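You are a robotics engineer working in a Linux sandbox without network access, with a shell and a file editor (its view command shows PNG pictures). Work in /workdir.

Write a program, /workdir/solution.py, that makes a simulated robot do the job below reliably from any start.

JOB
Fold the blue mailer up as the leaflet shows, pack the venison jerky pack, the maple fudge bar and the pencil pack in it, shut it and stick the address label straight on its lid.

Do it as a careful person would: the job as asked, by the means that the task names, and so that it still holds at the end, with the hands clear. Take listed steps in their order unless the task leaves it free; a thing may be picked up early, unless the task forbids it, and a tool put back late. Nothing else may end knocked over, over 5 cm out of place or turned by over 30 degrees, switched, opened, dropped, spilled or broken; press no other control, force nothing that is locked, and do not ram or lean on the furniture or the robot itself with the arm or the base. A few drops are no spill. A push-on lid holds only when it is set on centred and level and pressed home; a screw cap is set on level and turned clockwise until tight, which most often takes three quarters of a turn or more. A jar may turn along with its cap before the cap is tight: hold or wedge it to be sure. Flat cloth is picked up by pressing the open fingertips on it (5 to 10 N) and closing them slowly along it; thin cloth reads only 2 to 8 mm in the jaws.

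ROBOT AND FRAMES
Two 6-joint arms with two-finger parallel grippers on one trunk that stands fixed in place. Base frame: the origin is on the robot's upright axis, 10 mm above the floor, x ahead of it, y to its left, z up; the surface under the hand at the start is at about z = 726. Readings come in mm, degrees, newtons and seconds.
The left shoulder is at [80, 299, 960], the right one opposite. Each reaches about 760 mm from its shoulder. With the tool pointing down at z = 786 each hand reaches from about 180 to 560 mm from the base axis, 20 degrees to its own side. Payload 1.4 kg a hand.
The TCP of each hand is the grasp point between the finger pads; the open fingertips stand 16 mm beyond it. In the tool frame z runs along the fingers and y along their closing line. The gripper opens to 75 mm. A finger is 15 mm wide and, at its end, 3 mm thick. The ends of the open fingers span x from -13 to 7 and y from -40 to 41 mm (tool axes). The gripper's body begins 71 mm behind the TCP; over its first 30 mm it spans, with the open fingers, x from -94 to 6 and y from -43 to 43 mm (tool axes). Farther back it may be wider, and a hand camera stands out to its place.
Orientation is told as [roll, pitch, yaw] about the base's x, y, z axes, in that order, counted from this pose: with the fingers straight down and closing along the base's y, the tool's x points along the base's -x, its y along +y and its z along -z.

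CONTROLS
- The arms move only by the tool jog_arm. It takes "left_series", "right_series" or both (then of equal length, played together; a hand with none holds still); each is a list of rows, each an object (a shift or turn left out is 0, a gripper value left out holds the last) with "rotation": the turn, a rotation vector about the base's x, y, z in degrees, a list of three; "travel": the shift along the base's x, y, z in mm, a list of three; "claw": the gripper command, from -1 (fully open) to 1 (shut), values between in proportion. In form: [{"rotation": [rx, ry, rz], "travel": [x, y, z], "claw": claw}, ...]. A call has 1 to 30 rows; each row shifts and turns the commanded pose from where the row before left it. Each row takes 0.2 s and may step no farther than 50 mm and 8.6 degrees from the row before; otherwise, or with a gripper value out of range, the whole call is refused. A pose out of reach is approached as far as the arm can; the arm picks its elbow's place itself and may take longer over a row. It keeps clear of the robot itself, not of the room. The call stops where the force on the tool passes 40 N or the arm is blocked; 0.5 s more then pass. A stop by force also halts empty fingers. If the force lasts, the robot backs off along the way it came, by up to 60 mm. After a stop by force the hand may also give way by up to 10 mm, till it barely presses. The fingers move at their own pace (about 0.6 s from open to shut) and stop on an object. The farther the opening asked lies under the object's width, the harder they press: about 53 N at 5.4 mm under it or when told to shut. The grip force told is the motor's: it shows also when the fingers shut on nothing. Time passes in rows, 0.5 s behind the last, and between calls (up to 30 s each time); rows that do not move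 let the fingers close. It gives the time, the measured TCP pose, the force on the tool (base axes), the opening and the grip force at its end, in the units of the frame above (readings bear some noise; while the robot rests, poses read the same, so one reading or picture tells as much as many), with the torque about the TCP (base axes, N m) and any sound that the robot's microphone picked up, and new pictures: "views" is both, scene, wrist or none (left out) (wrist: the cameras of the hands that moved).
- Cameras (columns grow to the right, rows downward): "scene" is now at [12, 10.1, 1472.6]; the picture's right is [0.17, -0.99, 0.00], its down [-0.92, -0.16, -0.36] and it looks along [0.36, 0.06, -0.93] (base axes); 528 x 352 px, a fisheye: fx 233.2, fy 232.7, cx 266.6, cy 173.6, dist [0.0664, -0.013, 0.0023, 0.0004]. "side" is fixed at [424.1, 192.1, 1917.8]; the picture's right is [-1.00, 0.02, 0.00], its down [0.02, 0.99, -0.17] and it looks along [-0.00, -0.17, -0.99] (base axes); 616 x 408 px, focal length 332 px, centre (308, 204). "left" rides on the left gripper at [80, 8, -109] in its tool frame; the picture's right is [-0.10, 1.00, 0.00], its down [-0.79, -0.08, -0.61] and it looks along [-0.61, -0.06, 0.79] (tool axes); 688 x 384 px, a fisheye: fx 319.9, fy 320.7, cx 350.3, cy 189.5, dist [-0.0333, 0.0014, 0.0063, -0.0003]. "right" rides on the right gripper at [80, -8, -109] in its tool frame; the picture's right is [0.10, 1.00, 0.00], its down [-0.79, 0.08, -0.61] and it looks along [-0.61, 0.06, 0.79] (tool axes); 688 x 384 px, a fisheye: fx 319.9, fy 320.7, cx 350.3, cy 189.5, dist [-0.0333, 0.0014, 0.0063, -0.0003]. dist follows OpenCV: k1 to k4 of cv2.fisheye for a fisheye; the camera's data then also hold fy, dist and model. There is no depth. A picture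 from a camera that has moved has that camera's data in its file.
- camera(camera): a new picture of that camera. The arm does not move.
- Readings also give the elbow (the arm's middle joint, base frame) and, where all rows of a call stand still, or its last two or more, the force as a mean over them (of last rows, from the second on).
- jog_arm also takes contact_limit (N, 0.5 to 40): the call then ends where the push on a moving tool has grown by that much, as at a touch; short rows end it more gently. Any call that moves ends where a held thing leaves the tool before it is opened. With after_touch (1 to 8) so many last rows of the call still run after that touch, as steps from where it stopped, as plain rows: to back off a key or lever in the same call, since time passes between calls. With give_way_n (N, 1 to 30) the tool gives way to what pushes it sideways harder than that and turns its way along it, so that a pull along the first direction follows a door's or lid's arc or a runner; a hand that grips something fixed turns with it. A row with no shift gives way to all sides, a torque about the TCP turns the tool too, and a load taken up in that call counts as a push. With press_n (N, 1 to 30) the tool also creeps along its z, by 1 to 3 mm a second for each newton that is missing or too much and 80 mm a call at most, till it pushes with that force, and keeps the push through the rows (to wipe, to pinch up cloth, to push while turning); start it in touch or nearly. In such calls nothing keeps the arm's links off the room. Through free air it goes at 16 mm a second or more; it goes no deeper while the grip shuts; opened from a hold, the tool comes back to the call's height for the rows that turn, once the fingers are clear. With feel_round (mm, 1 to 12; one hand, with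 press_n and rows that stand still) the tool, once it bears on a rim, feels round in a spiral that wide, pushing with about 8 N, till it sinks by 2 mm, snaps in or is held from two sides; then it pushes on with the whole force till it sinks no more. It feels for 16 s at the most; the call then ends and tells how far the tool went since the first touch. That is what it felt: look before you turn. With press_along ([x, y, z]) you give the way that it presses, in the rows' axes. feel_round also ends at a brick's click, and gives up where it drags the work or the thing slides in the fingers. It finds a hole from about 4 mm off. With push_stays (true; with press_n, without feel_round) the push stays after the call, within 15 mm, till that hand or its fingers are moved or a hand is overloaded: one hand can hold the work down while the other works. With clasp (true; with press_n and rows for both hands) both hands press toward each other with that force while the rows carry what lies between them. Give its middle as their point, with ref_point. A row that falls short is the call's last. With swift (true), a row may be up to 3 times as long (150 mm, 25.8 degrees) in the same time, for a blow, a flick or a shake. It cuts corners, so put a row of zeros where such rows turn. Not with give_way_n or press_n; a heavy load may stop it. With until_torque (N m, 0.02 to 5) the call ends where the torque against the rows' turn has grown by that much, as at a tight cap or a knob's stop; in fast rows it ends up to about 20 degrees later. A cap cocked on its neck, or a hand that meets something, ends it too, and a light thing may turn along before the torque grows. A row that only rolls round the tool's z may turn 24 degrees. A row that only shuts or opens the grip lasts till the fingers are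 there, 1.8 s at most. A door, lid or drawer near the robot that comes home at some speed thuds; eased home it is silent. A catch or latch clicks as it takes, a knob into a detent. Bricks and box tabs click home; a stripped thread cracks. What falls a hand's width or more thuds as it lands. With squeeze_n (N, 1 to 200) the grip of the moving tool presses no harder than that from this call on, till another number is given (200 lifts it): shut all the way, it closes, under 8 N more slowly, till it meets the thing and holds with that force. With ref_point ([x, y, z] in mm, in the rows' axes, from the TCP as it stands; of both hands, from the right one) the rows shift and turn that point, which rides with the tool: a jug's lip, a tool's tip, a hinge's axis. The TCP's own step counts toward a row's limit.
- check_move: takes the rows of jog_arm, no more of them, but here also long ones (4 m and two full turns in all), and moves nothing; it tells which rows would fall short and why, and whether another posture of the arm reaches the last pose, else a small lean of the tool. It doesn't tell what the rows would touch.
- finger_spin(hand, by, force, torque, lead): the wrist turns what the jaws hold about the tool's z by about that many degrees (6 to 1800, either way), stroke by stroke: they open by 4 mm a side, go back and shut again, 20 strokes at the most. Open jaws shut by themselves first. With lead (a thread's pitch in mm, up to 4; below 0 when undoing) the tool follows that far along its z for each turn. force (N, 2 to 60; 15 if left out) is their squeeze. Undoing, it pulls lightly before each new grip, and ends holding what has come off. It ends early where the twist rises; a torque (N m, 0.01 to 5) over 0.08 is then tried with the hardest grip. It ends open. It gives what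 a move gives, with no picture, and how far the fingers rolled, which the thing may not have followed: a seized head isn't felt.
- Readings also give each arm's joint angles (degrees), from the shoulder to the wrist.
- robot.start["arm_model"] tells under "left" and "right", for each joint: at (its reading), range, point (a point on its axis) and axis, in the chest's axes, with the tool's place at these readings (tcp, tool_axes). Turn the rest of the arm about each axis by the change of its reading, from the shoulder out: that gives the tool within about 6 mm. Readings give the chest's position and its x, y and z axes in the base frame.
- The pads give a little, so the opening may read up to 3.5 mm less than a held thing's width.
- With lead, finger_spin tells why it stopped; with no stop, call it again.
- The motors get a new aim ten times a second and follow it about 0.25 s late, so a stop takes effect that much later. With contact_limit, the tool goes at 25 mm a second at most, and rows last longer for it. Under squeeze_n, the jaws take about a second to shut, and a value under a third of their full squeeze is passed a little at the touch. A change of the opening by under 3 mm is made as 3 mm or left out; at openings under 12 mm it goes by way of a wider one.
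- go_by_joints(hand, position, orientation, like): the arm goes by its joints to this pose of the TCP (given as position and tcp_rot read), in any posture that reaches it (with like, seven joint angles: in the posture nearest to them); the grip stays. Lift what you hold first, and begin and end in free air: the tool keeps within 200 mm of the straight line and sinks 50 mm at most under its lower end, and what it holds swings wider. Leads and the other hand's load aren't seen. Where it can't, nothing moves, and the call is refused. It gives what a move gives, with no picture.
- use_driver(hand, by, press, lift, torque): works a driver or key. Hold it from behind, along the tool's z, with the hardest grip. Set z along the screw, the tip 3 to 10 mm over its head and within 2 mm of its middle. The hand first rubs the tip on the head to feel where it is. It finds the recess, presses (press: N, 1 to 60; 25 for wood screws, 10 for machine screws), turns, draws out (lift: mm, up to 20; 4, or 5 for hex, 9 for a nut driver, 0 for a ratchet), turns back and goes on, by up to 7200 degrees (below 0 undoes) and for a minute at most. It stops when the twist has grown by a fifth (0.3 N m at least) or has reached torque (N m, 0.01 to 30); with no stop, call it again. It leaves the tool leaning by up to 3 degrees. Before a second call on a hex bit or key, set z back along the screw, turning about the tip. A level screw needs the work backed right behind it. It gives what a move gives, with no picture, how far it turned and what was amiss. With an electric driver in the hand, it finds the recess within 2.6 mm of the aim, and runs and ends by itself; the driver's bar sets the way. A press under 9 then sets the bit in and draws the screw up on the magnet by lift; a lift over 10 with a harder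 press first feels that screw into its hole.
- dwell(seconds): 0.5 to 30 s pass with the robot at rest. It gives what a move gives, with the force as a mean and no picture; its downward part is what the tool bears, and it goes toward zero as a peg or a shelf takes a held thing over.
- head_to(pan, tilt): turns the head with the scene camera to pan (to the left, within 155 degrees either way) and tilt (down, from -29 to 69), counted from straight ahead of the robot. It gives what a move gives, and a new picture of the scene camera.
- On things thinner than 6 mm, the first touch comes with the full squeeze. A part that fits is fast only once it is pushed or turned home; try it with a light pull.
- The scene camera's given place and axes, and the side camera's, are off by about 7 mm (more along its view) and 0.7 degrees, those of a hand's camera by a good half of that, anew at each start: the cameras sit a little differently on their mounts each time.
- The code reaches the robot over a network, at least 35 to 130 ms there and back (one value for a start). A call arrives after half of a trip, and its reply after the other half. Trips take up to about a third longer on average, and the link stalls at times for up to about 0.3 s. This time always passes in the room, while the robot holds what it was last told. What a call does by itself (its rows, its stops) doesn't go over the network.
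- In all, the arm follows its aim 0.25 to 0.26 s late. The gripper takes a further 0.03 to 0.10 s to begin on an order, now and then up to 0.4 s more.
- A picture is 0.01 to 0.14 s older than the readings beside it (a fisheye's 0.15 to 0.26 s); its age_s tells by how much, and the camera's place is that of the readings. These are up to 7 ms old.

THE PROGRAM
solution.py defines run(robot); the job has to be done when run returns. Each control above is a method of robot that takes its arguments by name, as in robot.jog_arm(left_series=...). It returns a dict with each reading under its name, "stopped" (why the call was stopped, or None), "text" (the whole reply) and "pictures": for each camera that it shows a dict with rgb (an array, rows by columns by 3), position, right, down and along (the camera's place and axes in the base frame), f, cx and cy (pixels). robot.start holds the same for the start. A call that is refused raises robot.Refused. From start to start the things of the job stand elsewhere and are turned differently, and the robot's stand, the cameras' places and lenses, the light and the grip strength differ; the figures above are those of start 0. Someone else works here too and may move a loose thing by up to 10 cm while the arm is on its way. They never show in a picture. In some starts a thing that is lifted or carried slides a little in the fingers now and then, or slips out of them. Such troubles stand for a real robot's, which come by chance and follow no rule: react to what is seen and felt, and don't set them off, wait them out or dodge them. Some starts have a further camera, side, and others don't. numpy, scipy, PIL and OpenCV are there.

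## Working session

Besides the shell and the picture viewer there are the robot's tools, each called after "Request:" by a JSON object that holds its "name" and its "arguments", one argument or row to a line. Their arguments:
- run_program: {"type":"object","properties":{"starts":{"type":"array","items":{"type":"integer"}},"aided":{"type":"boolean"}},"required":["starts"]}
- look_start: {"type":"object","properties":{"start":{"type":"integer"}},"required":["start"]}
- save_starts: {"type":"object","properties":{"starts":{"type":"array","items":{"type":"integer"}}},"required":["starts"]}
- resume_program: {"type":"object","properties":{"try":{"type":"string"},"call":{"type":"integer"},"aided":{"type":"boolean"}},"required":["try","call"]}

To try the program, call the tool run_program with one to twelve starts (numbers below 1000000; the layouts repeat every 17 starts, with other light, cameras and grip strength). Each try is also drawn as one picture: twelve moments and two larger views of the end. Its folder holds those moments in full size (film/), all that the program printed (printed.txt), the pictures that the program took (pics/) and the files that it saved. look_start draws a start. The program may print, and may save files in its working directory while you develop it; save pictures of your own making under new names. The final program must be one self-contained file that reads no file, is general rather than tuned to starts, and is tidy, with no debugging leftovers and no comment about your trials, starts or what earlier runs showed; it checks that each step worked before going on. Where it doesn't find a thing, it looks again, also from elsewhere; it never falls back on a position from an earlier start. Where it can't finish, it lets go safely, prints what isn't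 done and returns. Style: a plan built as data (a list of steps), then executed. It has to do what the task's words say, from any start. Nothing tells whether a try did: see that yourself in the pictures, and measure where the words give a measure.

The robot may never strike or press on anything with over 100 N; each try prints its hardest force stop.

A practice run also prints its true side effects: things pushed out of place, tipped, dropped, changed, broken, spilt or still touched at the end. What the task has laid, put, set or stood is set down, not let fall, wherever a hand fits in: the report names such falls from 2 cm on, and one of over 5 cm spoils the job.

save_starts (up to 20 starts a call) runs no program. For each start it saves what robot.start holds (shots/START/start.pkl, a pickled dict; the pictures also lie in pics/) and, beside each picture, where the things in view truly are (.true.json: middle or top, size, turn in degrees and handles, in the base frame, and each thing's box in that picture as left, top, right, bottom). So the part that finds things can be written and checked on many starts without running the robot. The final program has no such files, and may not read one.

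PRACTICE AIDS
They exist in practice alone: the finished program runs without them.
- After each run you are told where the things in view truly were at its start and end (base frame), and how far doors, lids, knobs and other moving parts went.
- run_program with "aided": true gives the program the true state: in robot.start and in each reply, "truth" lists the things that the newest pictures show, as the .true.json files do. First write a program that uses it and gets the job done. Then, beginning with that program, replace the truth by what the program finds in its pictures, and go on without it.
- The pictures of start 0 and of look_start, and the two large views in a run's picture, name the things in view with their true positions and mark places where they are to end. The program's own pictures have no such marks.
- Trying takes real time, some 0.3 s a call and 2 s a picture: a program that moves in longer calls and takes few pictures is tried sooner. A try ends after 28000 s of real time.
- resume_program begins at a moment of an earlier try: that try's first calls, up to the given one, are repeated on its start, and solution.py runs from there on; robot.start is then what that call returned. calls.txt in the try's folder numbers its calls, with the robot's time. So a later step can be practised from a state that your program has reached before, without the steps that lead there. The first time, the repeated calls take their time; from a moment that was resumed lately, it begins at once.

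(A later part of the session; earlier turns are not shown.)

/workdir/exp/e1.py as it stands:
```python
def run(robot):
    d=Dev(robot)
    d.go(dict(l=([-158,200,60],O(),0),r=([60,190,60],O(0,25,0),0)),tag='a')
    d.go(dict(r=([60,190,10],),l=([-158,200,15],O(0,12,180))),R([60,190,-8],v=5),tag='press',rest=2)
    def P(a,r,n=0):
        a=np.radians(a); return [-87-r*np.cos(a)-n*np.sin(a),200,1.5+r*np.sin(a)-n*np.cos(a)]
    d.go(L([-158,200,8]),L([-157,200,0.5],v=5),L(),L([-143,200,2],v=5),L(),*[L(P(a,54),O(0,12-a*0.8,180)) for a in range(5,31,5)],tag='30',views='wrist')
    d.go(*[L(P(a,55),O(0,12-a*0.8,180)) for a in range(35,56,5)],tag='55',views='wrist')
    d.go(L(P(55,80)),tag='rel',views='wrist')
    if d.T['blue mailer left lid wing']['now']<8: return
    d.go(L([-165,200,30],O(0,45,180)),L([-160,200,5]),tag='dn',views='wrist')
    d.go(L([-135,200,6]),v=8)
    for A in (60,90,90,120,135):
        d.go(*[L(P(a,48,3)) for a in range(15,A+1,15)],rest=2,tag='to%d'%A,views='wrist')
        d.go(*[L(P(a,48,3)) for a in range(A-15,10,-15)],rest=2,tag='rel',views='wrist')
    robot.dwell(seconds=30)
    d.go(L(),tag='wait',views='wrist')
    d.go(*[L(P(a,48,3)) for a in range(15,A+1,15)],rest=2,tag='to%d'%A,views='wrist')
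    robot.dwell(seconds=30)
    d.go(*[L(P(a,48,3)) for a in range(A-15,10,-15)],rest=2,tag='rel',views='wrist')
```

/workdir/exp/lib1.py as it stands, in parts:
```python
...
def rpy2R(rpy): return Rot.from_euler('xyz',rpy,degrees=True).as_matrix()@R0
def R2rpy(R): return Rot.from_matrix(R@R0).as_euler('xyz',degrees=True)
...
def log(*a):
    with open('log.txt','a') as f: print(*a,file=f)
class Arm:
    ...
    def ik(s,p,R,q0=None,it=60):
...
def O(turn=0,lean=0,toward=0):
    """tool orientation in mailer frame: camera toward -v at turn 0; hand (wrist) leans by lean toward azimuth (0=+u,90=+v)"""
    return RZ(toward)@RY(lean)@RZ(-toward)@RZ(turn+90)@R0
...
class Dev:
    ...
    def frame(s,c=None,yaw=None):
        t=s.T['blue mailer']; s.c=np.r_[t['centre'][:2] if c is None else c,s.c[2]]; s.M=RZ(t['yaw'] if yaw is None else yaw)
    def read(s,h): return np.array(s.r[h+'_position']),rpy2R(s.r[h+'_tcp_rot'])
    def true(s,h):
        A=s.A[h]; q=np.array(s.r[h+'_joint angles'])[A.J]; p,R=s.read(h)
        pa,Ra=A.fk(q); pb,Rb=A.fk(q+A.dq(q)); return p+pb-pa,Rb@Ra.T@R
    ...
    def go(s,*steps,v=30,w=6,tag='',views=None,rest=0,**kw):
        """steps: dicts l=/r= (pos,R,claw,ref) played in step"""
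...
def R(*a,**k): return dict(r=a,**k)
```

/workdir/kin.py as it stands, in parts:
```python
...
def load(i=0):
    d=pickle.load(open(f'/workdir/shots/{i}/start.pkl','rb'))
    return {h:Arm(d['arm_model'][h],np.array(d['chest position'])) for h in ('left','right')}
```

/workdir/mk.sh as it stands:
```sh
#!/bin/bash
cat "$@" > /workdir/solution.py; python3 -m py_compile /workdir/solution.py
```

```bash
cd /workdir; cat runs/011*/log.txt | grep -v pic
```

```text
   margin left 1.798669660600737 [12.7 79.9 13.8 86.2 90.1 13.7]
   margin left -99 [14.7 69.  37.8 70.5 90.  16. ]
   margin right -99 [17.3 77.4 25.1 69.9 66.1 17.9]
1 t4 a l at [-184.   184.1   69.3] err [-26.  -15.9   9.3] F [-1.9 -2.8  1.2] g 0.0
1 t4 a r at [ 57.5 176.   68.3] err [ -2.5 -14.    8.3] F [ 0.9 -3.9  1.2] g 0.0
    !! ['left hand out of reach, approached as far as the arm can: row 18 (row 18: joint 4 at its end (1 is at the shoulder); short by 30.0 mm and 0.0 degrees)', "right hand out of reach, approached as far as the arm can: row 18 (row 18: the arm can't take that pose from this posture; short by 17.0 mm and 1.0 de"]
   margin left -99 [10.9 84.2 18.  75.  78.3 12.3]
   margin right -99 [17.9 83.  20.1 69.  67.3 18.7]
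   margin right -99 [17.7 87.  16.4 69.  67.2 18.4]
   margin right -99 [17.7 83.  25.5 63.7 67.3 18.5]
   margin right -99 [17.7 84.2 24.1 63.9 67.3 18.5]
   margin right -99 [17.7 82.  29.6 60.4 67.3 18.6]
   margin right -99 [17.7 88.7 16.9 66.7 67.2 18.4]
2 t5 press l at [-166.7  191.4   32.5] err [-8.7 -8.6 17.5] F [ 0.2 -1.4  1.5] g 0.0
2 t5 press r at [ 59.6 179.3  38.8] err [ -0.4 -10.7  46.8] F [ 0.6 -0.2  1.9] g 0.0
    !! ["right hand out of reach, approached as far as the arm can: row 2 (row 2: the arm can't take that pose from this posture; short by 11.0 mm and 0.0 degr"]
   margin left -99 [12.2 79.  29.9 69.5 82.5 14.1]
   margin left -99 [12.3 87.1 14.1 77.3 82.5 14.1]
   margin left -99 [12.3 82.2 24.9 70.6 82.5 14.3]
   margin left -99 [12.3 82.2 24.9 70.6 82.5 14.3]
   margin left -99 [12.8 85.8 17.6 75.1 82.5 14.6]
   margin left -99 [13.3 91.8  4.9 80.4 82.6 15.3]
   margin left -99 [13.8 81.5 26.1 70.6 82.6 15.6]
   margin left -99 [13.8 81.5 26.1 70.6 82.6 15.6]
   margin left -99 [13.9 80.6 27.  70.1 82.3 15.3]
   margin left -99 [15.3 85.7 15.3 77.6 86.2 16.5]
   margin left -99 [16.6 85.2 15.3 79.  90.  17.8]
   margin left -99 [18.  84.7 15.3 80.4 93.8 19.2]
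   margin left -99 [19.4 84.4 15.3 81.9 97.5 20.6]
   margin left -99 [ 20.8  84.3  15.3  83.4 101.1  22.2]
3 t6 30 l at [-166.8  191.4   32.5] err [-33.   -8.6   4. ] F [0.9 0.2 1.1] g 0.0
    !! ["left hand out of reach, approached as far as the arm can: row 1 (row 1: the arm can't take that pose from this posture; short by 29.0 mm and 0.0 degre"]
   margin left -99 [14.3 95.  -9.  92.8 88.3 15.9]
   margin left -99 [17.  83.4 15.3 82.3 93.9 18.5]
   margin left -99 [19.6 83.7 15.3 83.5 99.4 21.1]
   margin left -99 [ 22.1  84.1  15.3  85.  104.7  23.7]
   margin left -99 [ 23.4  84.2  15.3  86.7 108.1  25.4]
   margin left -99 [ 24.8  84.3  15.3  88.4 111.5  27.1]
   margin left -99 [ 26.1  84.6  15.3  90.2 114.8  29. ]
   margin left -99 [ 27.4  85.   15.3  92.1 117.9  31. ]
4 t7 55 l at [-165.5  192.3   32.3] err [-46.9  -7.7 -14.3] F [-0.  -0.3  1.2] g 0.0
    !! ["left hand out of reach, approached as far as the arm can: row 1 (row 1: the arm can't take that pose from this posture; short by 10.0 mm and 6.0 degre"]
   margin left -99 [13.3 75.5 27.6 74.9 82.6 15. ]
   margin left -99 [14.8 79.7 15.4 82.5 82.7 16.6]
5 t8 rel l at [-164.7  191.5   32.7] err [-31.8  -8.5 -34.4] F [-0.3  1.7 -0.4] g 0.0
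    !! ["left hand out of reach, approached as far as the arm can: row 1 (row 1: the arm can't take that pose from this posture; short by 21.0 mm and 0.0 degre"]
```

```bash
cd /workdir; sed -i 's/,200,/,88,/g; s/\[60,190,/[50,88,/g; s/-87-r/-95-r/; s/-158/-157/g; s/L(\[-157,88,0.5\]/L([-156,88,0.5]/; s/-143/-142/; s/P(a,54)/P(a,46)/; s/P(a,55)/P(a,48)/; s/P(a,48,3)/P(a,42,3)/g; s/left lid wing/left back ear/' exp/e1.py; ./mk.sh exp/cal11.py exp/lib1.py exp/e1.py
cat > dry.py <<'E'
import sys,pickle,runpy,os,numpy as np,json,glob
from scipy.spatial.transform import Rotation as Rot
sys.path.insert(0,'/workdir'); import kin
st=int(sys.argv[1]); os.makedirs('/tmp/dry',exist_ok=True); os.chdir('/tmp/dry'); os.system('rm -f /tmp/dry/*')
class Fake:
    class Refused(Exception): pass
    def __init__(s):
        s.start=pickle.load(open(f'/workdir/shots/{st}/start.pkl','rb')); s.A=kin.load(st); s.r=dict(s.start); s.r['pictures']={}
        s.start['truth']=[t for f in glob.glob(f'/workdir/shots/{st}/pics/*.true.json') for t in json.load(open(f))['things']]
    def jog_arm(s,**k):
        for h in ('left','right'):
            if h+'_series' not in k: continue
            p=np.array(s.r[h+'_position']);R=kin.rpy2R(s.r[h+'_tcp_rot']);q=np.array(s.r[h+'_joint angles'])[kin.Arm.J]
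            for row in k[h+'_series']:
                assert np.linalg.norm(row.get('travel',0))<=50 and np.linalg.norm(row.get('rotation',0))<=8.6,row
                p=p+row.get('travel',0);R=Rot.from_rotvec(row.get('rotation',[0,0,0]),degrees=True).as_matrix()@R
                q2,m=s.A[h].ik(p,R,q)
                if m>-99:q=q2
            s.r[h+'_position']=p.tolist();s.r[h+'_tcp_rot']=kin.R2rpy(R).tolist();s.r[h+'_joint angles']=np.insert(q,2,0).tolist()
        s.r['text']='';s.r['t']+=1; return dict(s.r)
    def dwell(s,**k): return dict(s.r)
    camera=head_to=dwell
try: runpy.run_path('/workdir/solution.py')['run'](Fake())
except KeyError as e: print('KeyError',e)
L=open('log.txt').read().split('\n'); n=0
for i,l in enumerate(L):
    if 'margin' in l and 'margin' not in L[i+1]: print(l,L[i+1][:30])
E
python3 dry.py 11
```

```text
KeyError 'blue mailer left back ear'
   margin left -1.4044662143954127 [ 33.   77.2  32.7  89.4 116.   38.6] 4 t4 55 l at [-122.6   88.1   
   margin left 1.134695379251312 [ 31.2  69.5  42.1  86.9 116.6  36.8] 5 t5 rel l at [-140.9   88.1  
```

Request:
{"name": "run_program", "arguments": {
  "starts": [11],
  "aided": true
}}

```text
start 11: the program ran to its end; ended at 12 s after 5 calls; force stops 0; side effects: camp box back is still touched; picture: runs/012_start11/film.png
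truly, at the start (base frame, mm): blue mailer middle [352.0, -4.0, 727.0], turned -89.0 degrees; venison jerky pack middle [437.0, 415.0, 738.0], turned -109.0 degrees; blue mailer inside top [356.0, -4.0, 729.0], turned -89.0 degrees; maple fudge bar middle [512.0, 386.0, 738.0], turned -111.0 degrees; pencil pack middle [586.0, 357.0, 738.0], turned -113.0 degrees; address label middle [381.0, -385.0, 801.0], turned -88.0 degrees; blue mailer front wall middle [256.0, -6.0, 727.0], turned to 0.0 degrees (shut 90.0, open 0.0); blue mailer right front ear middle [260.0, -127.0, 727.0], turned to -0.0 degrees (shut 90.0, open 0.0); blue mailer left front ear middle [255.0, 116.0, 727.0], turned to -0.0 degrees (shut 90.0, open 0.0); blue mailer right outer wall middle [354.0, -139.0, 727.0], turned to -0.0 degrees (shut 90.0, open 0.0); blue mailer left outer wall middle [349.0, 131.0, 727.0], turned to -0.0 degrees (shut 90.0, open 0.0); blue mailer right wall top middle [355.0, -179.0, 727.0], turned to 0.0 degrees (shut 90.0, open 0.0); blue mailer back wall middle [447.0, -2.0, 727.0], turned to -0.0 degrees (shut 90.0, open 0.0); blue mailer right back ear middle [448.0, -123.0, 727.0], turned to 0.0 degrees (shut 90.0, open 0.0); blue mailer left wall top middle [348.0, 171.0, 727.0], turned to 0.0 degrees (shut 90.0, open 0.0); blue mailer right inner wall middle [356.0, -218.0, 727.0], turned to 0.0 degrees (shut 90.0, open 0.0)
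truly, at the end (base frame, mm): blue mailer middle [352.0, -4.0, 727.0], turned -89.0 degrees; venison jerky pack middle [437.0, 415.0, 738.0], turned -109.0 degrees; blue mailer inside top [356.0, -4.0, 729.0], turned -89.0 degrees; maple fudge bar middle [512.0, 386.0, 738.0], turned -111.0 degrees; pencil pack middle [586.0, 357.0, 738.0], turned -113.0 degrees; address label middle [381.0, -385.0, 801.0], turned -88.0 degrees; blue mailer back wall middle [447.0, -2.0, 727.0], turned to -0.0 degrees (shut 90.0, open 0.0); blue mailer right back ear middle [448.0, -123.0, 727.0], turned to 0.0 degrees (shut 90.0, open 0.0); blue mailer left back ear middle [443.0, 119.0, 727.0], turned to 0.3 degrees (shut 90.0, open 0.0); blue mailer left outer wall middle [349.0, 131.0, 727.0], turned to -0.0 degrees (shut 90.0, open 0.0); blue mailer lid middle [541.0, 0.0, 727.0], turned to 0.0 degrees (shut 90.0, open 0.0); blue mailer right lid wing middle [543.0, -114.0, 727.0], turned to 0.0 degrees (shut 90.0, open 0.0); blue mailer left wall top middle [348.0, 171.0, 727.0], turned to -0.0 degrees (shut 90.0, open 0.0); blue mailer right outer wall middle [354.0, -139.0, 727.0], turned to 0.0 degrees (shut 90.0, open 0.0); blue mailer left lid wing middle [539.0, 114.0, 727.0], turned to 0.0 degrees (shut 90.0, open 0.0); blue mailer left inner wall middle [348.0, 210.0, 727.0], turned to -0.0 degrees (shut 90.0, open 0.0)
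truly, parts that move: blue mailer front wall turns from 90 (shut) to 0 (open) degrees: 0 at the start, 0 to 0 on the way, 0 at the end; blue mailer right front ear turns from 90 (shut) to 0 (open) degrees: -0 at the start, -0 to -0 on the way, -0 at the end; blue mailer left front ear turns from 90 (shut) to 0 (open) degrees: -0 at the start, -0 to -0 on the way, -0 at the end; blue mailer right outer wall turns from 90 (shut) to 0 (open) degrees: -0 at the start, -0 to -0 on the way, 0 at the end; blue mailer left outer wall turns from 90 (shut) to 0 (open) degrees: -0 at the start, -0 to -0 on the way, -0 at the end; blue mailer right wall top turns from 90 (shut) to 0 (open) degrees: 0 at the start, 0 to 0 on the way, 0 at the end; blue mailer back wall turns from 90 (shut) to 0 (open) degrees: -0 at the start, -0 to -0 on the way, -0 at the end; blue mailer right back ear turns from 90 (shut) to 0 (open) degrees: 0 at the start, 0 to 0 on the way, 0 at the end
```

```bash
cd /workdir; cat runs/012*/log.txt | grep -v pic
```

```text
1 t4 a l at [-158.4   88.3   60.4] err [-1.4  0.3  0.4] F [-3.2 -5.2  1.1] g 0.0
1 t4 a r at [51.  87.5 60.6] err [ 1.  -0.5  0.6] F [ 1.3 -5.2  1.1] g 0.0
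2 t6 press l at [-158.    88.7   16.3] err [-1.   0.7  1.3] F [0.3 0.1 1.4] g 0.0
2 t6 press r at [48.  87.3  1.5] err [-2.  -0.7  9.5] F [ 3.1 -0.4 11.5] g 0.0
3 t10 30 l at [-133.5   89.3   24.9] err [1.3 1.3 0.4] F [-2.5 -5.9  0.9] g 0.0
   margin left -1.4044662143954127 [ 33.   77.2  32.7  89.4 116.   38.6]
4 t11 55 l at [-122.5   87.4   40.7] err [ 0.  -0.6 -0.1] F [-5.1 -6.2  0.4] g 0.0
   margin left 0.2453503961267529 [ 32.1  73.   38.1  87.8 116.3  37.7]
   margin left 1.134695379251312 [ 31.2  69.5  42.1  86.9 116.6  36.8]
5 t12 rel l at [-142.6   84.5   65.1] err [-1.7 -3.5 -2. ] F [ 4.5  6.2 -1. ] g 0.0
```

```bash
cd /workdir; cat > exp/e1.py <<'E'
def run(robot):
    d=Dev(robot)
    U=50
    d.go(dict(r=([U,-60,150],O(90),0),l=([-80,30,60],O(0,30,180),0)),R([U,-138,40]),tag='a')
    d.go(dict(l=([-80,30,10],),r=([U,-138,15],O(90,8,-90))),L([-80,30,-10],v=5),tag='press',rest=2)
    def P(a,r,n=0):
        a=np.radians(a); return [U,-59-r*np.cos(a)-n*np.sin(a),1.5+r*np.sin(a)-n*np.cos(a)]
    d.go(R([U,-136,8]),R([U,-135,-1.5],v=5),R(),tag='down')
    d.go(R([U,-121,0],v=5),R(),tag='push',views='wrist')
    d.go(*[R(P(a,62),O(90,8-a*0.8,-90)) for a in range(5,16,5)],tag='15',views='wrist')
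    d.go(*[R(P(a,62),O(90,8-a*0.8,-90)) for a in range(20,36,5)],tag='35',views='wrist')
    d.go(*[R(P(a,65),O(90,8-a*0.8,-90)) for a in range(40,61,5)],tag='60',views='wrist')
    d.go(R(P(60,90)),tag='rel',views='wrist')
    if d.T['blue mailer front wall']['now']<8 and d.r['t']!=7: return
    d.go(R([U+40,-140,60],O(90,45,0)),R([U,-140,7]),tag='dn',views='wrist')
    d.go(R([U,-125,7]),v=8)
    for A in (90,90,120,135):
        d.go(*[R(P(a,58,3),O(90,45,0)) for a in range(15,A+1,15)],rest=2,tag='to%d'%A,views='wrist')
        d.go(*[R(P(a,58,3)) for a in range(A-15,10,-15)],rest=2,tag='rel',views='wrist')
    robot.dwell(seconds=30)
    d.go(R(),tag='wait',views='wrist')
    d.go(*[R(P(a,58,3)) for a in range(15,A+1,15)],rest=2,tag='to%d'%A,views='wrist')
    robot.dwell(seconds=30)
    d.go(*[R(P(a,58,3)) for a in range(A-15,10,-15)],rest=2,tag='rel',views='wrist')
E
./mk.sh exp/cal11.py exp/lib1.py exp/e1.py; python3 dry.py 11
```

```text
(no output)
```

Request:
{"name": "run_program", "arguments": {
  "starts": [11],
  "aided": true
}}

```text
start 11: the program ran to its end; ended at 14 s after 8 calls; force stops 0; side effects: none; picture: runs/013_start11/film.png
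truly, at the start (base frame, mm): blue mailer middle [352.0, -4.0, 727.0], turned -89.0 degrees; venison jerky pack middle [437.0, 415.0, 738.0], turned -109.0 degrees; blue mailer inside top [356.0, -4.0, 729.0], turned -89.0 degrees; maple fudge bar middle [512.0, 386.0, 738.0], turned -111.0 degrees; pencil pack middle [586.0, 357.0, 738.0], turned -113.0 degrees; address label middle [381.0, -385.0, 801.0], turned -88.0 degrees; blue mailer front wall middle [256.0, -6.0, 727.0], turned to 0.0 degrees (shut 90.0, open 0.0); blue mailer right front ear middle [260.0, -127.0, 727.0], turned to -0.0 degrees (shut 90.0, open 0.0); blue mailer left front ear middle [255.0, 116.0, 727.0], turned to -0.0 degrees (shut 90.0, open 0.0); blue mailer right outer wall middle [354.0, -139.0, 727.0], turned to -0.0 degrees (shut 90.0, open 0.0); blue mailer left outer wall middle [349.0, 131.0, 727.0], turned to -0.0 degrees (shut 90.0, open 0.0); blue mailer right wall top middle [355.0, -179.0, 727.0], turned to 0.0 degrees (shut 90.0, open 0.0); blue mailer back wall middle [447.0, -2.0, 727.0], turned to -0.0 degrees (shut 90.0, open 0.0); blue mailer right back ear middle [448.0, -123.0, 727.0], turned to 0.0 degrees (shut 90.0, open 0.0); blue mailer left wall top middle [348.0, 171.0, 727.0], turned to 0.0 degrees (shut 90.0, open 0.0); blue mailer right inner wall middle [356.0, -218.0, 727.0], turned to 0.0 degrees (shut 90.0, open 0.0)
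truly, at the end (base frame, mm): blue mailer middle [352.0, -4.0, 727.0], turned -89.0 degrees; venison jerky pack middle [437.0, 415.0, 738.0], turned -109.0 degrees; blue mailer inside top [356.0, -4.0, 729.0], turned -89.0 degrees; maple fudge bar middle [512.0, 386.0, 738.0], turned -111.0 degrees; pencil pack middle [586.0, 357.0, 738.0], turned -113.0 degrees; address label middle [381.0, -385.0, 801.0], turned -88.0 degrees; blue mailer left outer wall middle [349.0, 131.0, 727.0], turned to 0.0 degrees (shut 90.0, open 0.0); blue mailer left back ear middle [443.0, 119.0, 727.0], turned to 0.0 degrees (shut 90.0, open 0.0); blue mailer left wall top middle [348.0, 171.0, 727.0], turned to -0.0 degrees (shut 90.0, open 0.0); blue mailer front wall middle [257.0, -6.0, 727.0], turned to -0.0 degrees (shut 90.0, open 0.0); blue mailer back wall middle [447.0, -2.0, 727.0], turned to 0.0 degrees (shut 90.0, open 0.0); blue mailer right front ear middle [260.0, -127.0, 727.0], turned to 0.0 degrees (shut 90.0, open 0.0); blue mailer left inner wall middle [348.0, 210.0, 727.0], turned to -0.0 degrees (shut 90.0, open 0.0); blue mailer left front ear middle [255.0, 116.0, 727.0], turned to 0.0 degrees (shut 90.0, open 0.0); blue mailer right outer wall middle [354.0, -139.0, 727.0], turned to 0.0 degrees (shut 90.0, open 0.0); blue mailer left lid wing middle [539.0, 114.0, 727.0], turned to 0.0 degrees (shut 90.0, open 0.0)
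truly, parts that move: blue mailer front wall turns from 90 (shut) to 0 (open) degrees: 0 at the start, 0 to 0 on the way, -0 at the end; blue mailer right front ear turns from 90 (shut) to 0 (open) degrees: -0 at the start, -0 to -0 on the way, 0 at the end; blue mailer left front ear turns from 90 (shut) to 0 (open) degrees: -0 at the start, -0 to -0 on the way, 0 at the end; blue mailer right outer wall turns from 90 (shut) to 0 (open) degrees: -0 at the start, -0 to -0 on the way, 0 at the end; blue mailer left outer wall turns from 90 (shut) to 0 (open) degrees: -0 at the start, -0 to -0 on the way, 0 at the end; blue mailer right wall top turns from 90 (shut) to 0 (open) degrees: 0 at the start, 0 to 0 on the way, 0 at the end; blue mailer back wall turns from 90 (shut) to 0 (open) degrees: -0 at the start, -0 to -0 on the way, 0 at the end; blue mailer right back ear turns from 90 (shut) to 0 (open) degrees: 0 at the start, 0 to 0 on the way, 0 at the end
```

```bash
cd /workdir; cat runs/013*/log.txt | grep -v pic; python3 show.py 013 3 0.7 1:r 2:r 3:r 4:r 7:r 11:r
```

```text
1 t5 a l at [-82.   28.4  61.2] err [-2.  -1.6  1.2] F [-1.8 -2.5  1.4] g 0.0
1 t5 a r at [  48.5 -121.8   64.7] err [-1.5 16.2 24.7] F [ 1.7 -0.6  1.7] g 0.0
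    !! ["right hand out of reach, approached as far as the arm can: row 24 (row 24: the arm would meet the robot's body; short by 28.0 mm and 0.0 degrees)"]
2 t6 press l at [-79.4  31.5   9.9] err [ 0.6  1.5 19.9] F [0.  0.1 1.7] g 0.0
2 t6 press r at [  49.4 -133.3   31.2] err [-0.6  4.7 16.2] F [0.4 0.8 1.6] g 0.0
    !! ["right hand out of reach, approached as far as the arm can: row 2 (row 2: the arm would meet the robot's body; short by 18.0 mm and 3.0 degrees)"]
3 t7 down r at [  49.4 -133.3   31.1] err [-0.6  1.7 32.6] F [0.1 0.2 0.3] g 0.0
    !! ["right hand out of reach, approached as far as the arm can: row 1 (row 1: the arm would meet the robot's body; short by 24.0 mm and 0.0 degrees)"]
4 t9 push r at [  52.3 -124.1    4.1] err [ 2.3 -3.1  4.1] F [-3.2 -4.  13.5] g 0.0
5 t11 15 r at [  51.4 -118.6   18.5] err [1.4 0.3 0.9] F [ 1.9 -2.1  0.5] g 0.0
6 t12 35 r at [  51.5 -109.9   38. ] err [ 1.5 -0.1  0.9] F [ 2.5 -3.   1. ] g 0.0
7 t14 60 r at [ 51.2 -90.2  58.2] err [1.2 1.3 0.4] F [ 3.2 -4.1  0.9] g 0.0
8 t14 rel r at [  51.9 -102.6   77.9] err [ 1.9  1.4 -1.5] F [-3.7  4.8 -1.4] g 0.0
```

View /workdir/v/a.png

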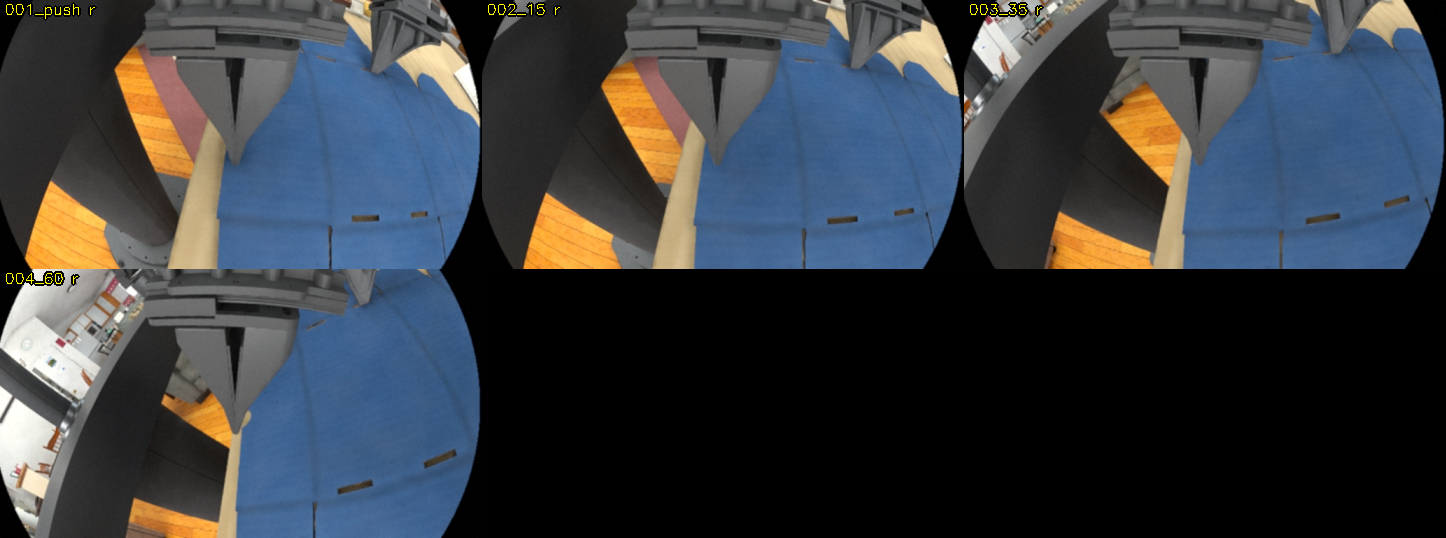

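```bash
cd /workdir; python3 - <<'E'
s=open('exp/e1.py').read()
s=s.replace("    U=50\n","""    U=50
    d.go(dict(l=([-130,0,60],O(),0),r=([130,0,60],O(),0)),dict(l=([-130,0,10],),r=([130,0,10],)),dict(l=([-130,0,-1],),r=([130,0,-1],),v=5),dict(l=([-130,50,-1],),r=([130,50,-1],),v=8),tag='drag',views='wrist')
    d.go(dict(l=([-130,50,60],),r=([130,50,60],)),views='wrist')
    log(robot.check_move(right_series=[{'travel':[-20,0,0]}]*12))
    log(robot.check_move(right_series=[{'travel':[0,20,0]}]*12)['text'])
    log(robot.check_move(right_series=[{'travel':[0,240,0]}])['text'])
    d.frame()
""")
open('exp/e1.py','w').write(s)
E
./mk.sh exp/cal11.py exp/lib1.py exp/e1.py
```

```text
(no output)
```

Request:
{"name": "run_program", "arguments": {
  "starts": [11],
  "aided": true
}}

```text
start 11: the program ran to its end; ended at 22 s after 13 calls; force stops 0; side effects: camp box is still touched; picture: runs/014_start11/film.png
truly, at the start (base frame, mm): blue mailer middle [352.0, -4.0, 727.0], turned -89.0 degrees; venison jerky pack middle [437.0, 415.0, 738.0], turned -109.0 degrees; blue mailer inside top [356.0, -4.0, 729.0], turned -89.0 degrees; maple fudge bar middle [512.0, 386.0, 738.0], turned -111.0 degrees; pencil pack middle [586.0, 357.0, 738.0], turned -113.0 degrees; address label middle [381.0, -385.0, 801.0], turned -88.0 degrees; blue mailer front wall middle [256.0, -6.0, 727.0], turned to 0.0 degrees (shut 90.0, open 0.0); blue mailer right front ear middle [260.0, -127.0, 727.0], turned to -0.0 degrees (shut 90.0, open 0.0); blue mailer left front ear middle [255.0, 116.0, 727.0], turned to -0.0 degrees (shut 90.0, open 0.0); blue mailer right outer wall middle [354.0, -139.0, 727.0], turned to -0.0 degrees (shut 90.0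, open 0.0); blue mailer left outer wall middle [349.0, 131.0, 727.0], turned to -0.0 degrees (shut 90.0, open 0.0); blue mailer right wall top middle [355.0, -179.0, 727.0], turned to 0.0 degrees (shut 90.0, open 0.0); blue mailer back wall middle [447.0, -2.0, 727.0], turned to -0.0 degrees (shut 90.0, open 0.0); blue mailer right back ear middle [448.0, -123.0, 727.0], turned to 0.0 degrees (shut 90.0, open 0.0); blue mailer left wall top middle [348.0, 171.0, 727.0], turned to 0.0 degrees (shut 90.0, open 0.0); blue mailer right inner wall middle [356.0, -218.0, 727.0], turned to 0.0 degrees (shut 90.0, open 0.0)
truly, at the end (base frame, mm): blue mailer middle [386.0, -8.0, 727.0], turned -88.0 degrees; venison jerky pack middle [437.0, 415.0, 738.0], turned -109.0 degrees; blue mailer inside top [390.0, -8.0, 729.0], turned -88.0 degrees; maple fudge bar middle [512.0, 386.0, 738.0], turned -111.0 degrees; pencil pack middle [586.0, 357.0, 738.0], turned -113.0 degrees; address label middle [381.0, -385.0, 801.0], turned -88.0 degrees; blue mailer left outer wall middle [381.0, 127.0, 727.0], turned to 0.0 degrees (shut 90.0, open 0.0); blue mailer left back ear middle [476.0, 117.0, 727.0], turned to 0.0 degrees (shut 90.0, open 0.0); blue mailer left wall top middle [379.0, 167.0, 727.0], turned to 0.0 degrees (shut 90.0, open 0.0); blue mailer front wall middle [291.0, -11.0, 728.0], turned to 1.1 degrees (shut 90.0, open 0.0); blue mailer back wall middle [481.0, -5.0, 727.0], turned to 0.0 degrees (shut 90.0, open 0.0); blue mailer right front ear middle [296.0, -133.0, 728.0], turned to 0.0 degrees (shut 90.0, open 0.0); blue mailer left front ear middle [287.0, 110.0, 728.0], turned to 0.0 degrees (shut 90.0, open 0.0); blue mailer left inner wall middle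 [378.0, 206.0, 727.0], turned to 0.0 degrees (shut 90.0, open 0.0); blue mailer right outer wall middle [391.0, -143.0, 727.0], turned to -0.0 degrees (shut 90.0, open 0.0); blue mailer left lid wing middle [571.0, 113.0, 727.0], turned to 0.0 degrees (shut 90.0, open 0.0)
truly, parts that move: blue mailer front wall turns from 90 (shut) to 0 (open) degrees: 0 at the start, 0 to 1.1 on the way, 1.1 at the end; blue mailer right front ear turns from 90 (shut) to 0 (open) degrees: -0 at the start, -0 to -0 on the way, 0 at the end; blue mailer left front ear turns from 90 (shut) to 0 (open) degrees: -0 at the start, -0 to -0 on the way, 0 at the end; blue mailer right outer wall turns from 90 (shut) to 0 (open) degrees: -0 at the start, -0 to -0 on the way, -0 at the end; blue mailer left outer wall turns from 90 (shut) to 0 (open) degrees: -0 at the start, -0 to -0 on the way, 0 at the end; blue mailer right wall top turns from 90 (shut) to 0 (open) degrees: 0 at the start, 0 to 0 on the way, 0 at the end; blue mailer back wall turns from 90 (shut) to 0 (open) degrees: -0 at the start, -0 to -0 on the way, 0 at the end; blue mailer right back ear turns from 90 (shut) to 0 (open) degrees: 0 at the start, 0 to 0 on the way, 0 at the end
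```

```bash
cd /workdir; cat runs/014*/log.txt | grep -v ' pic'| cut -c1-900; python3 show.py 014 3 0.7 3:r 4:r 5:r 6:r 9:r 13:r
```

```text
1 t6 drag l at [-131.3   39.7    3.5] err [ -1.3 -10.3   4.5] F [-2.6 -4.5  5.3] g 0.0
1 t6 drag r at [130.8  38.5   2.7] err [  0.8 -11.5   3.7] F [ 1.4 -5.9  4.5] g 0.0
     blue m[383.0, -3.0, 727.0] y-89.0 t0
2 t8  l at [-128.9   50.    56.6] err [ 1.1  0.  -3.4] F [ 0.6  0.4 -1.1] g 0.0
2 t8  r at [128.4  49.4  57.4] err [-1.6 -0.6 -2.6] F [ 0.2 -0.7 -1.9] g 0.0
     blue m[384.0, -3.0, 727.0] y-89.0 t0
{'stopped': None, 'text': "right hand would fall short: row 12 (row 12: the arm would meet the robot's body; short by 8.0 mm and 0.0 degrees; no clear posture reaches the last pose from here)", 'right hand would fall short': "row 12 (row 12: the arm would meet the robot's body; short by 8.0 mm and 0.0 degrees; no clear posture reaches the last pose from here)", 'truth': [{'name': 'blue mailer', 'centre': [384.0, -3.0, 727.0], 'size': [196.0, 118.0, 3.0], 'yaw': -89.0, 'tilt': 0, 'foot_top_z': [726.0, 729.0]}, {'name': 'venison jerky pack', 'centre': [437.0, 415.0, 738.0], 'size': [118.0, 46.0, 16.0], 'yaw': -109.0, 'tilt': 0, 'foot_top_z': [730.0, 746.0]}, {'name': 'blue mailer inside', 'top': [388.0, -3.0, 729.0], 'size': [152.0, 91.0], 'yaw': -89.0}, {'name': 'maple fudge bar', 'centre': [512.0, 386.0, 738.0], 'size': [100.0, 42.0, 16.0], 'yaw': -111.0, 'tilt': 0, 'foot_top_z': [730.0,
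right hand would fall short: row 7, 8, 9, 10, 11, 12 (row 7: the arm would meet the other arm; short by 17.0 mm and 0.0 degrees; no clear posture reaches the last pose from here)
right hand would fall short: row 1 (row 1: the arm would meet the other arm; short by 119.0 mm and 0.0 degrees; no clear posture reaches the last pose from here)
3 t12 a l at [-80.7  29.8  59.6] err [-0.7 -0.2 -0.4] F [-0.3 -3.5  1. ] g 0.0
3 t12 a r at [  51.1 -136.8   39.5] err [ 1.1  1.2 -0.5] F [-0.3  0.7  1.8] g 0.0
4 t15 press l at [-75.8  28.5   2.4] err [ 4.2 -1.5 12.4] F [-7.2 -1.2 18.2] g 0.0
4 t15 press r at [  51.5 -138.3   14.7] err [ 1.5 -0.3 -0.3] F [ 0.7 -0.4  2.3] g 0.0
     blue m[384.0, -6.0, 727.0] y-89.0 t0
5 t16 down r at [  51.  -136.8    1.2] err [ 1.  -1.8  2.7] F [-0.2 -1.3  9.3] g 0.0
6 t17 push r at [  51.9 -135.2    1.1] err [  1.9 -14.2   1.1] F [-0.1 -7.1 10.8] g 0.0
7 t19 15 r at [  49.9 -118.5   17.4] err [-0.1  0.4 -0.2] F [ 3.1 -2.7  2.1] g 0.0
     blue m[386.0, -8.0, 727.0] y-88.0 t0 fw=1
8 t20 35 r at [  50.7 -109.5   37.8] err [0.7 0.3 0.7] F [ 2.4 -4.2  1.4] g 0.0
   margin right -1.2286934101518767 [ 39.8  64.8  59.1  89.2  66.2 -58.3]
9 t22 60 r at [ 51.1 -93.3  56.1] err [ 1.1 -1.8 -1.7] F [ 2.8 -3.7  0.2] g 0.0
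   margin right -1.2404932107963873 [ 40.8  59.8  63.7  89.2  65.7 -57.4]
10 t22 rel r at [  51.9 -105.3   75.8] err [ 1.9 -1.3 -3.6] F [-3.3  5.2 -2.2] g 0.0
```

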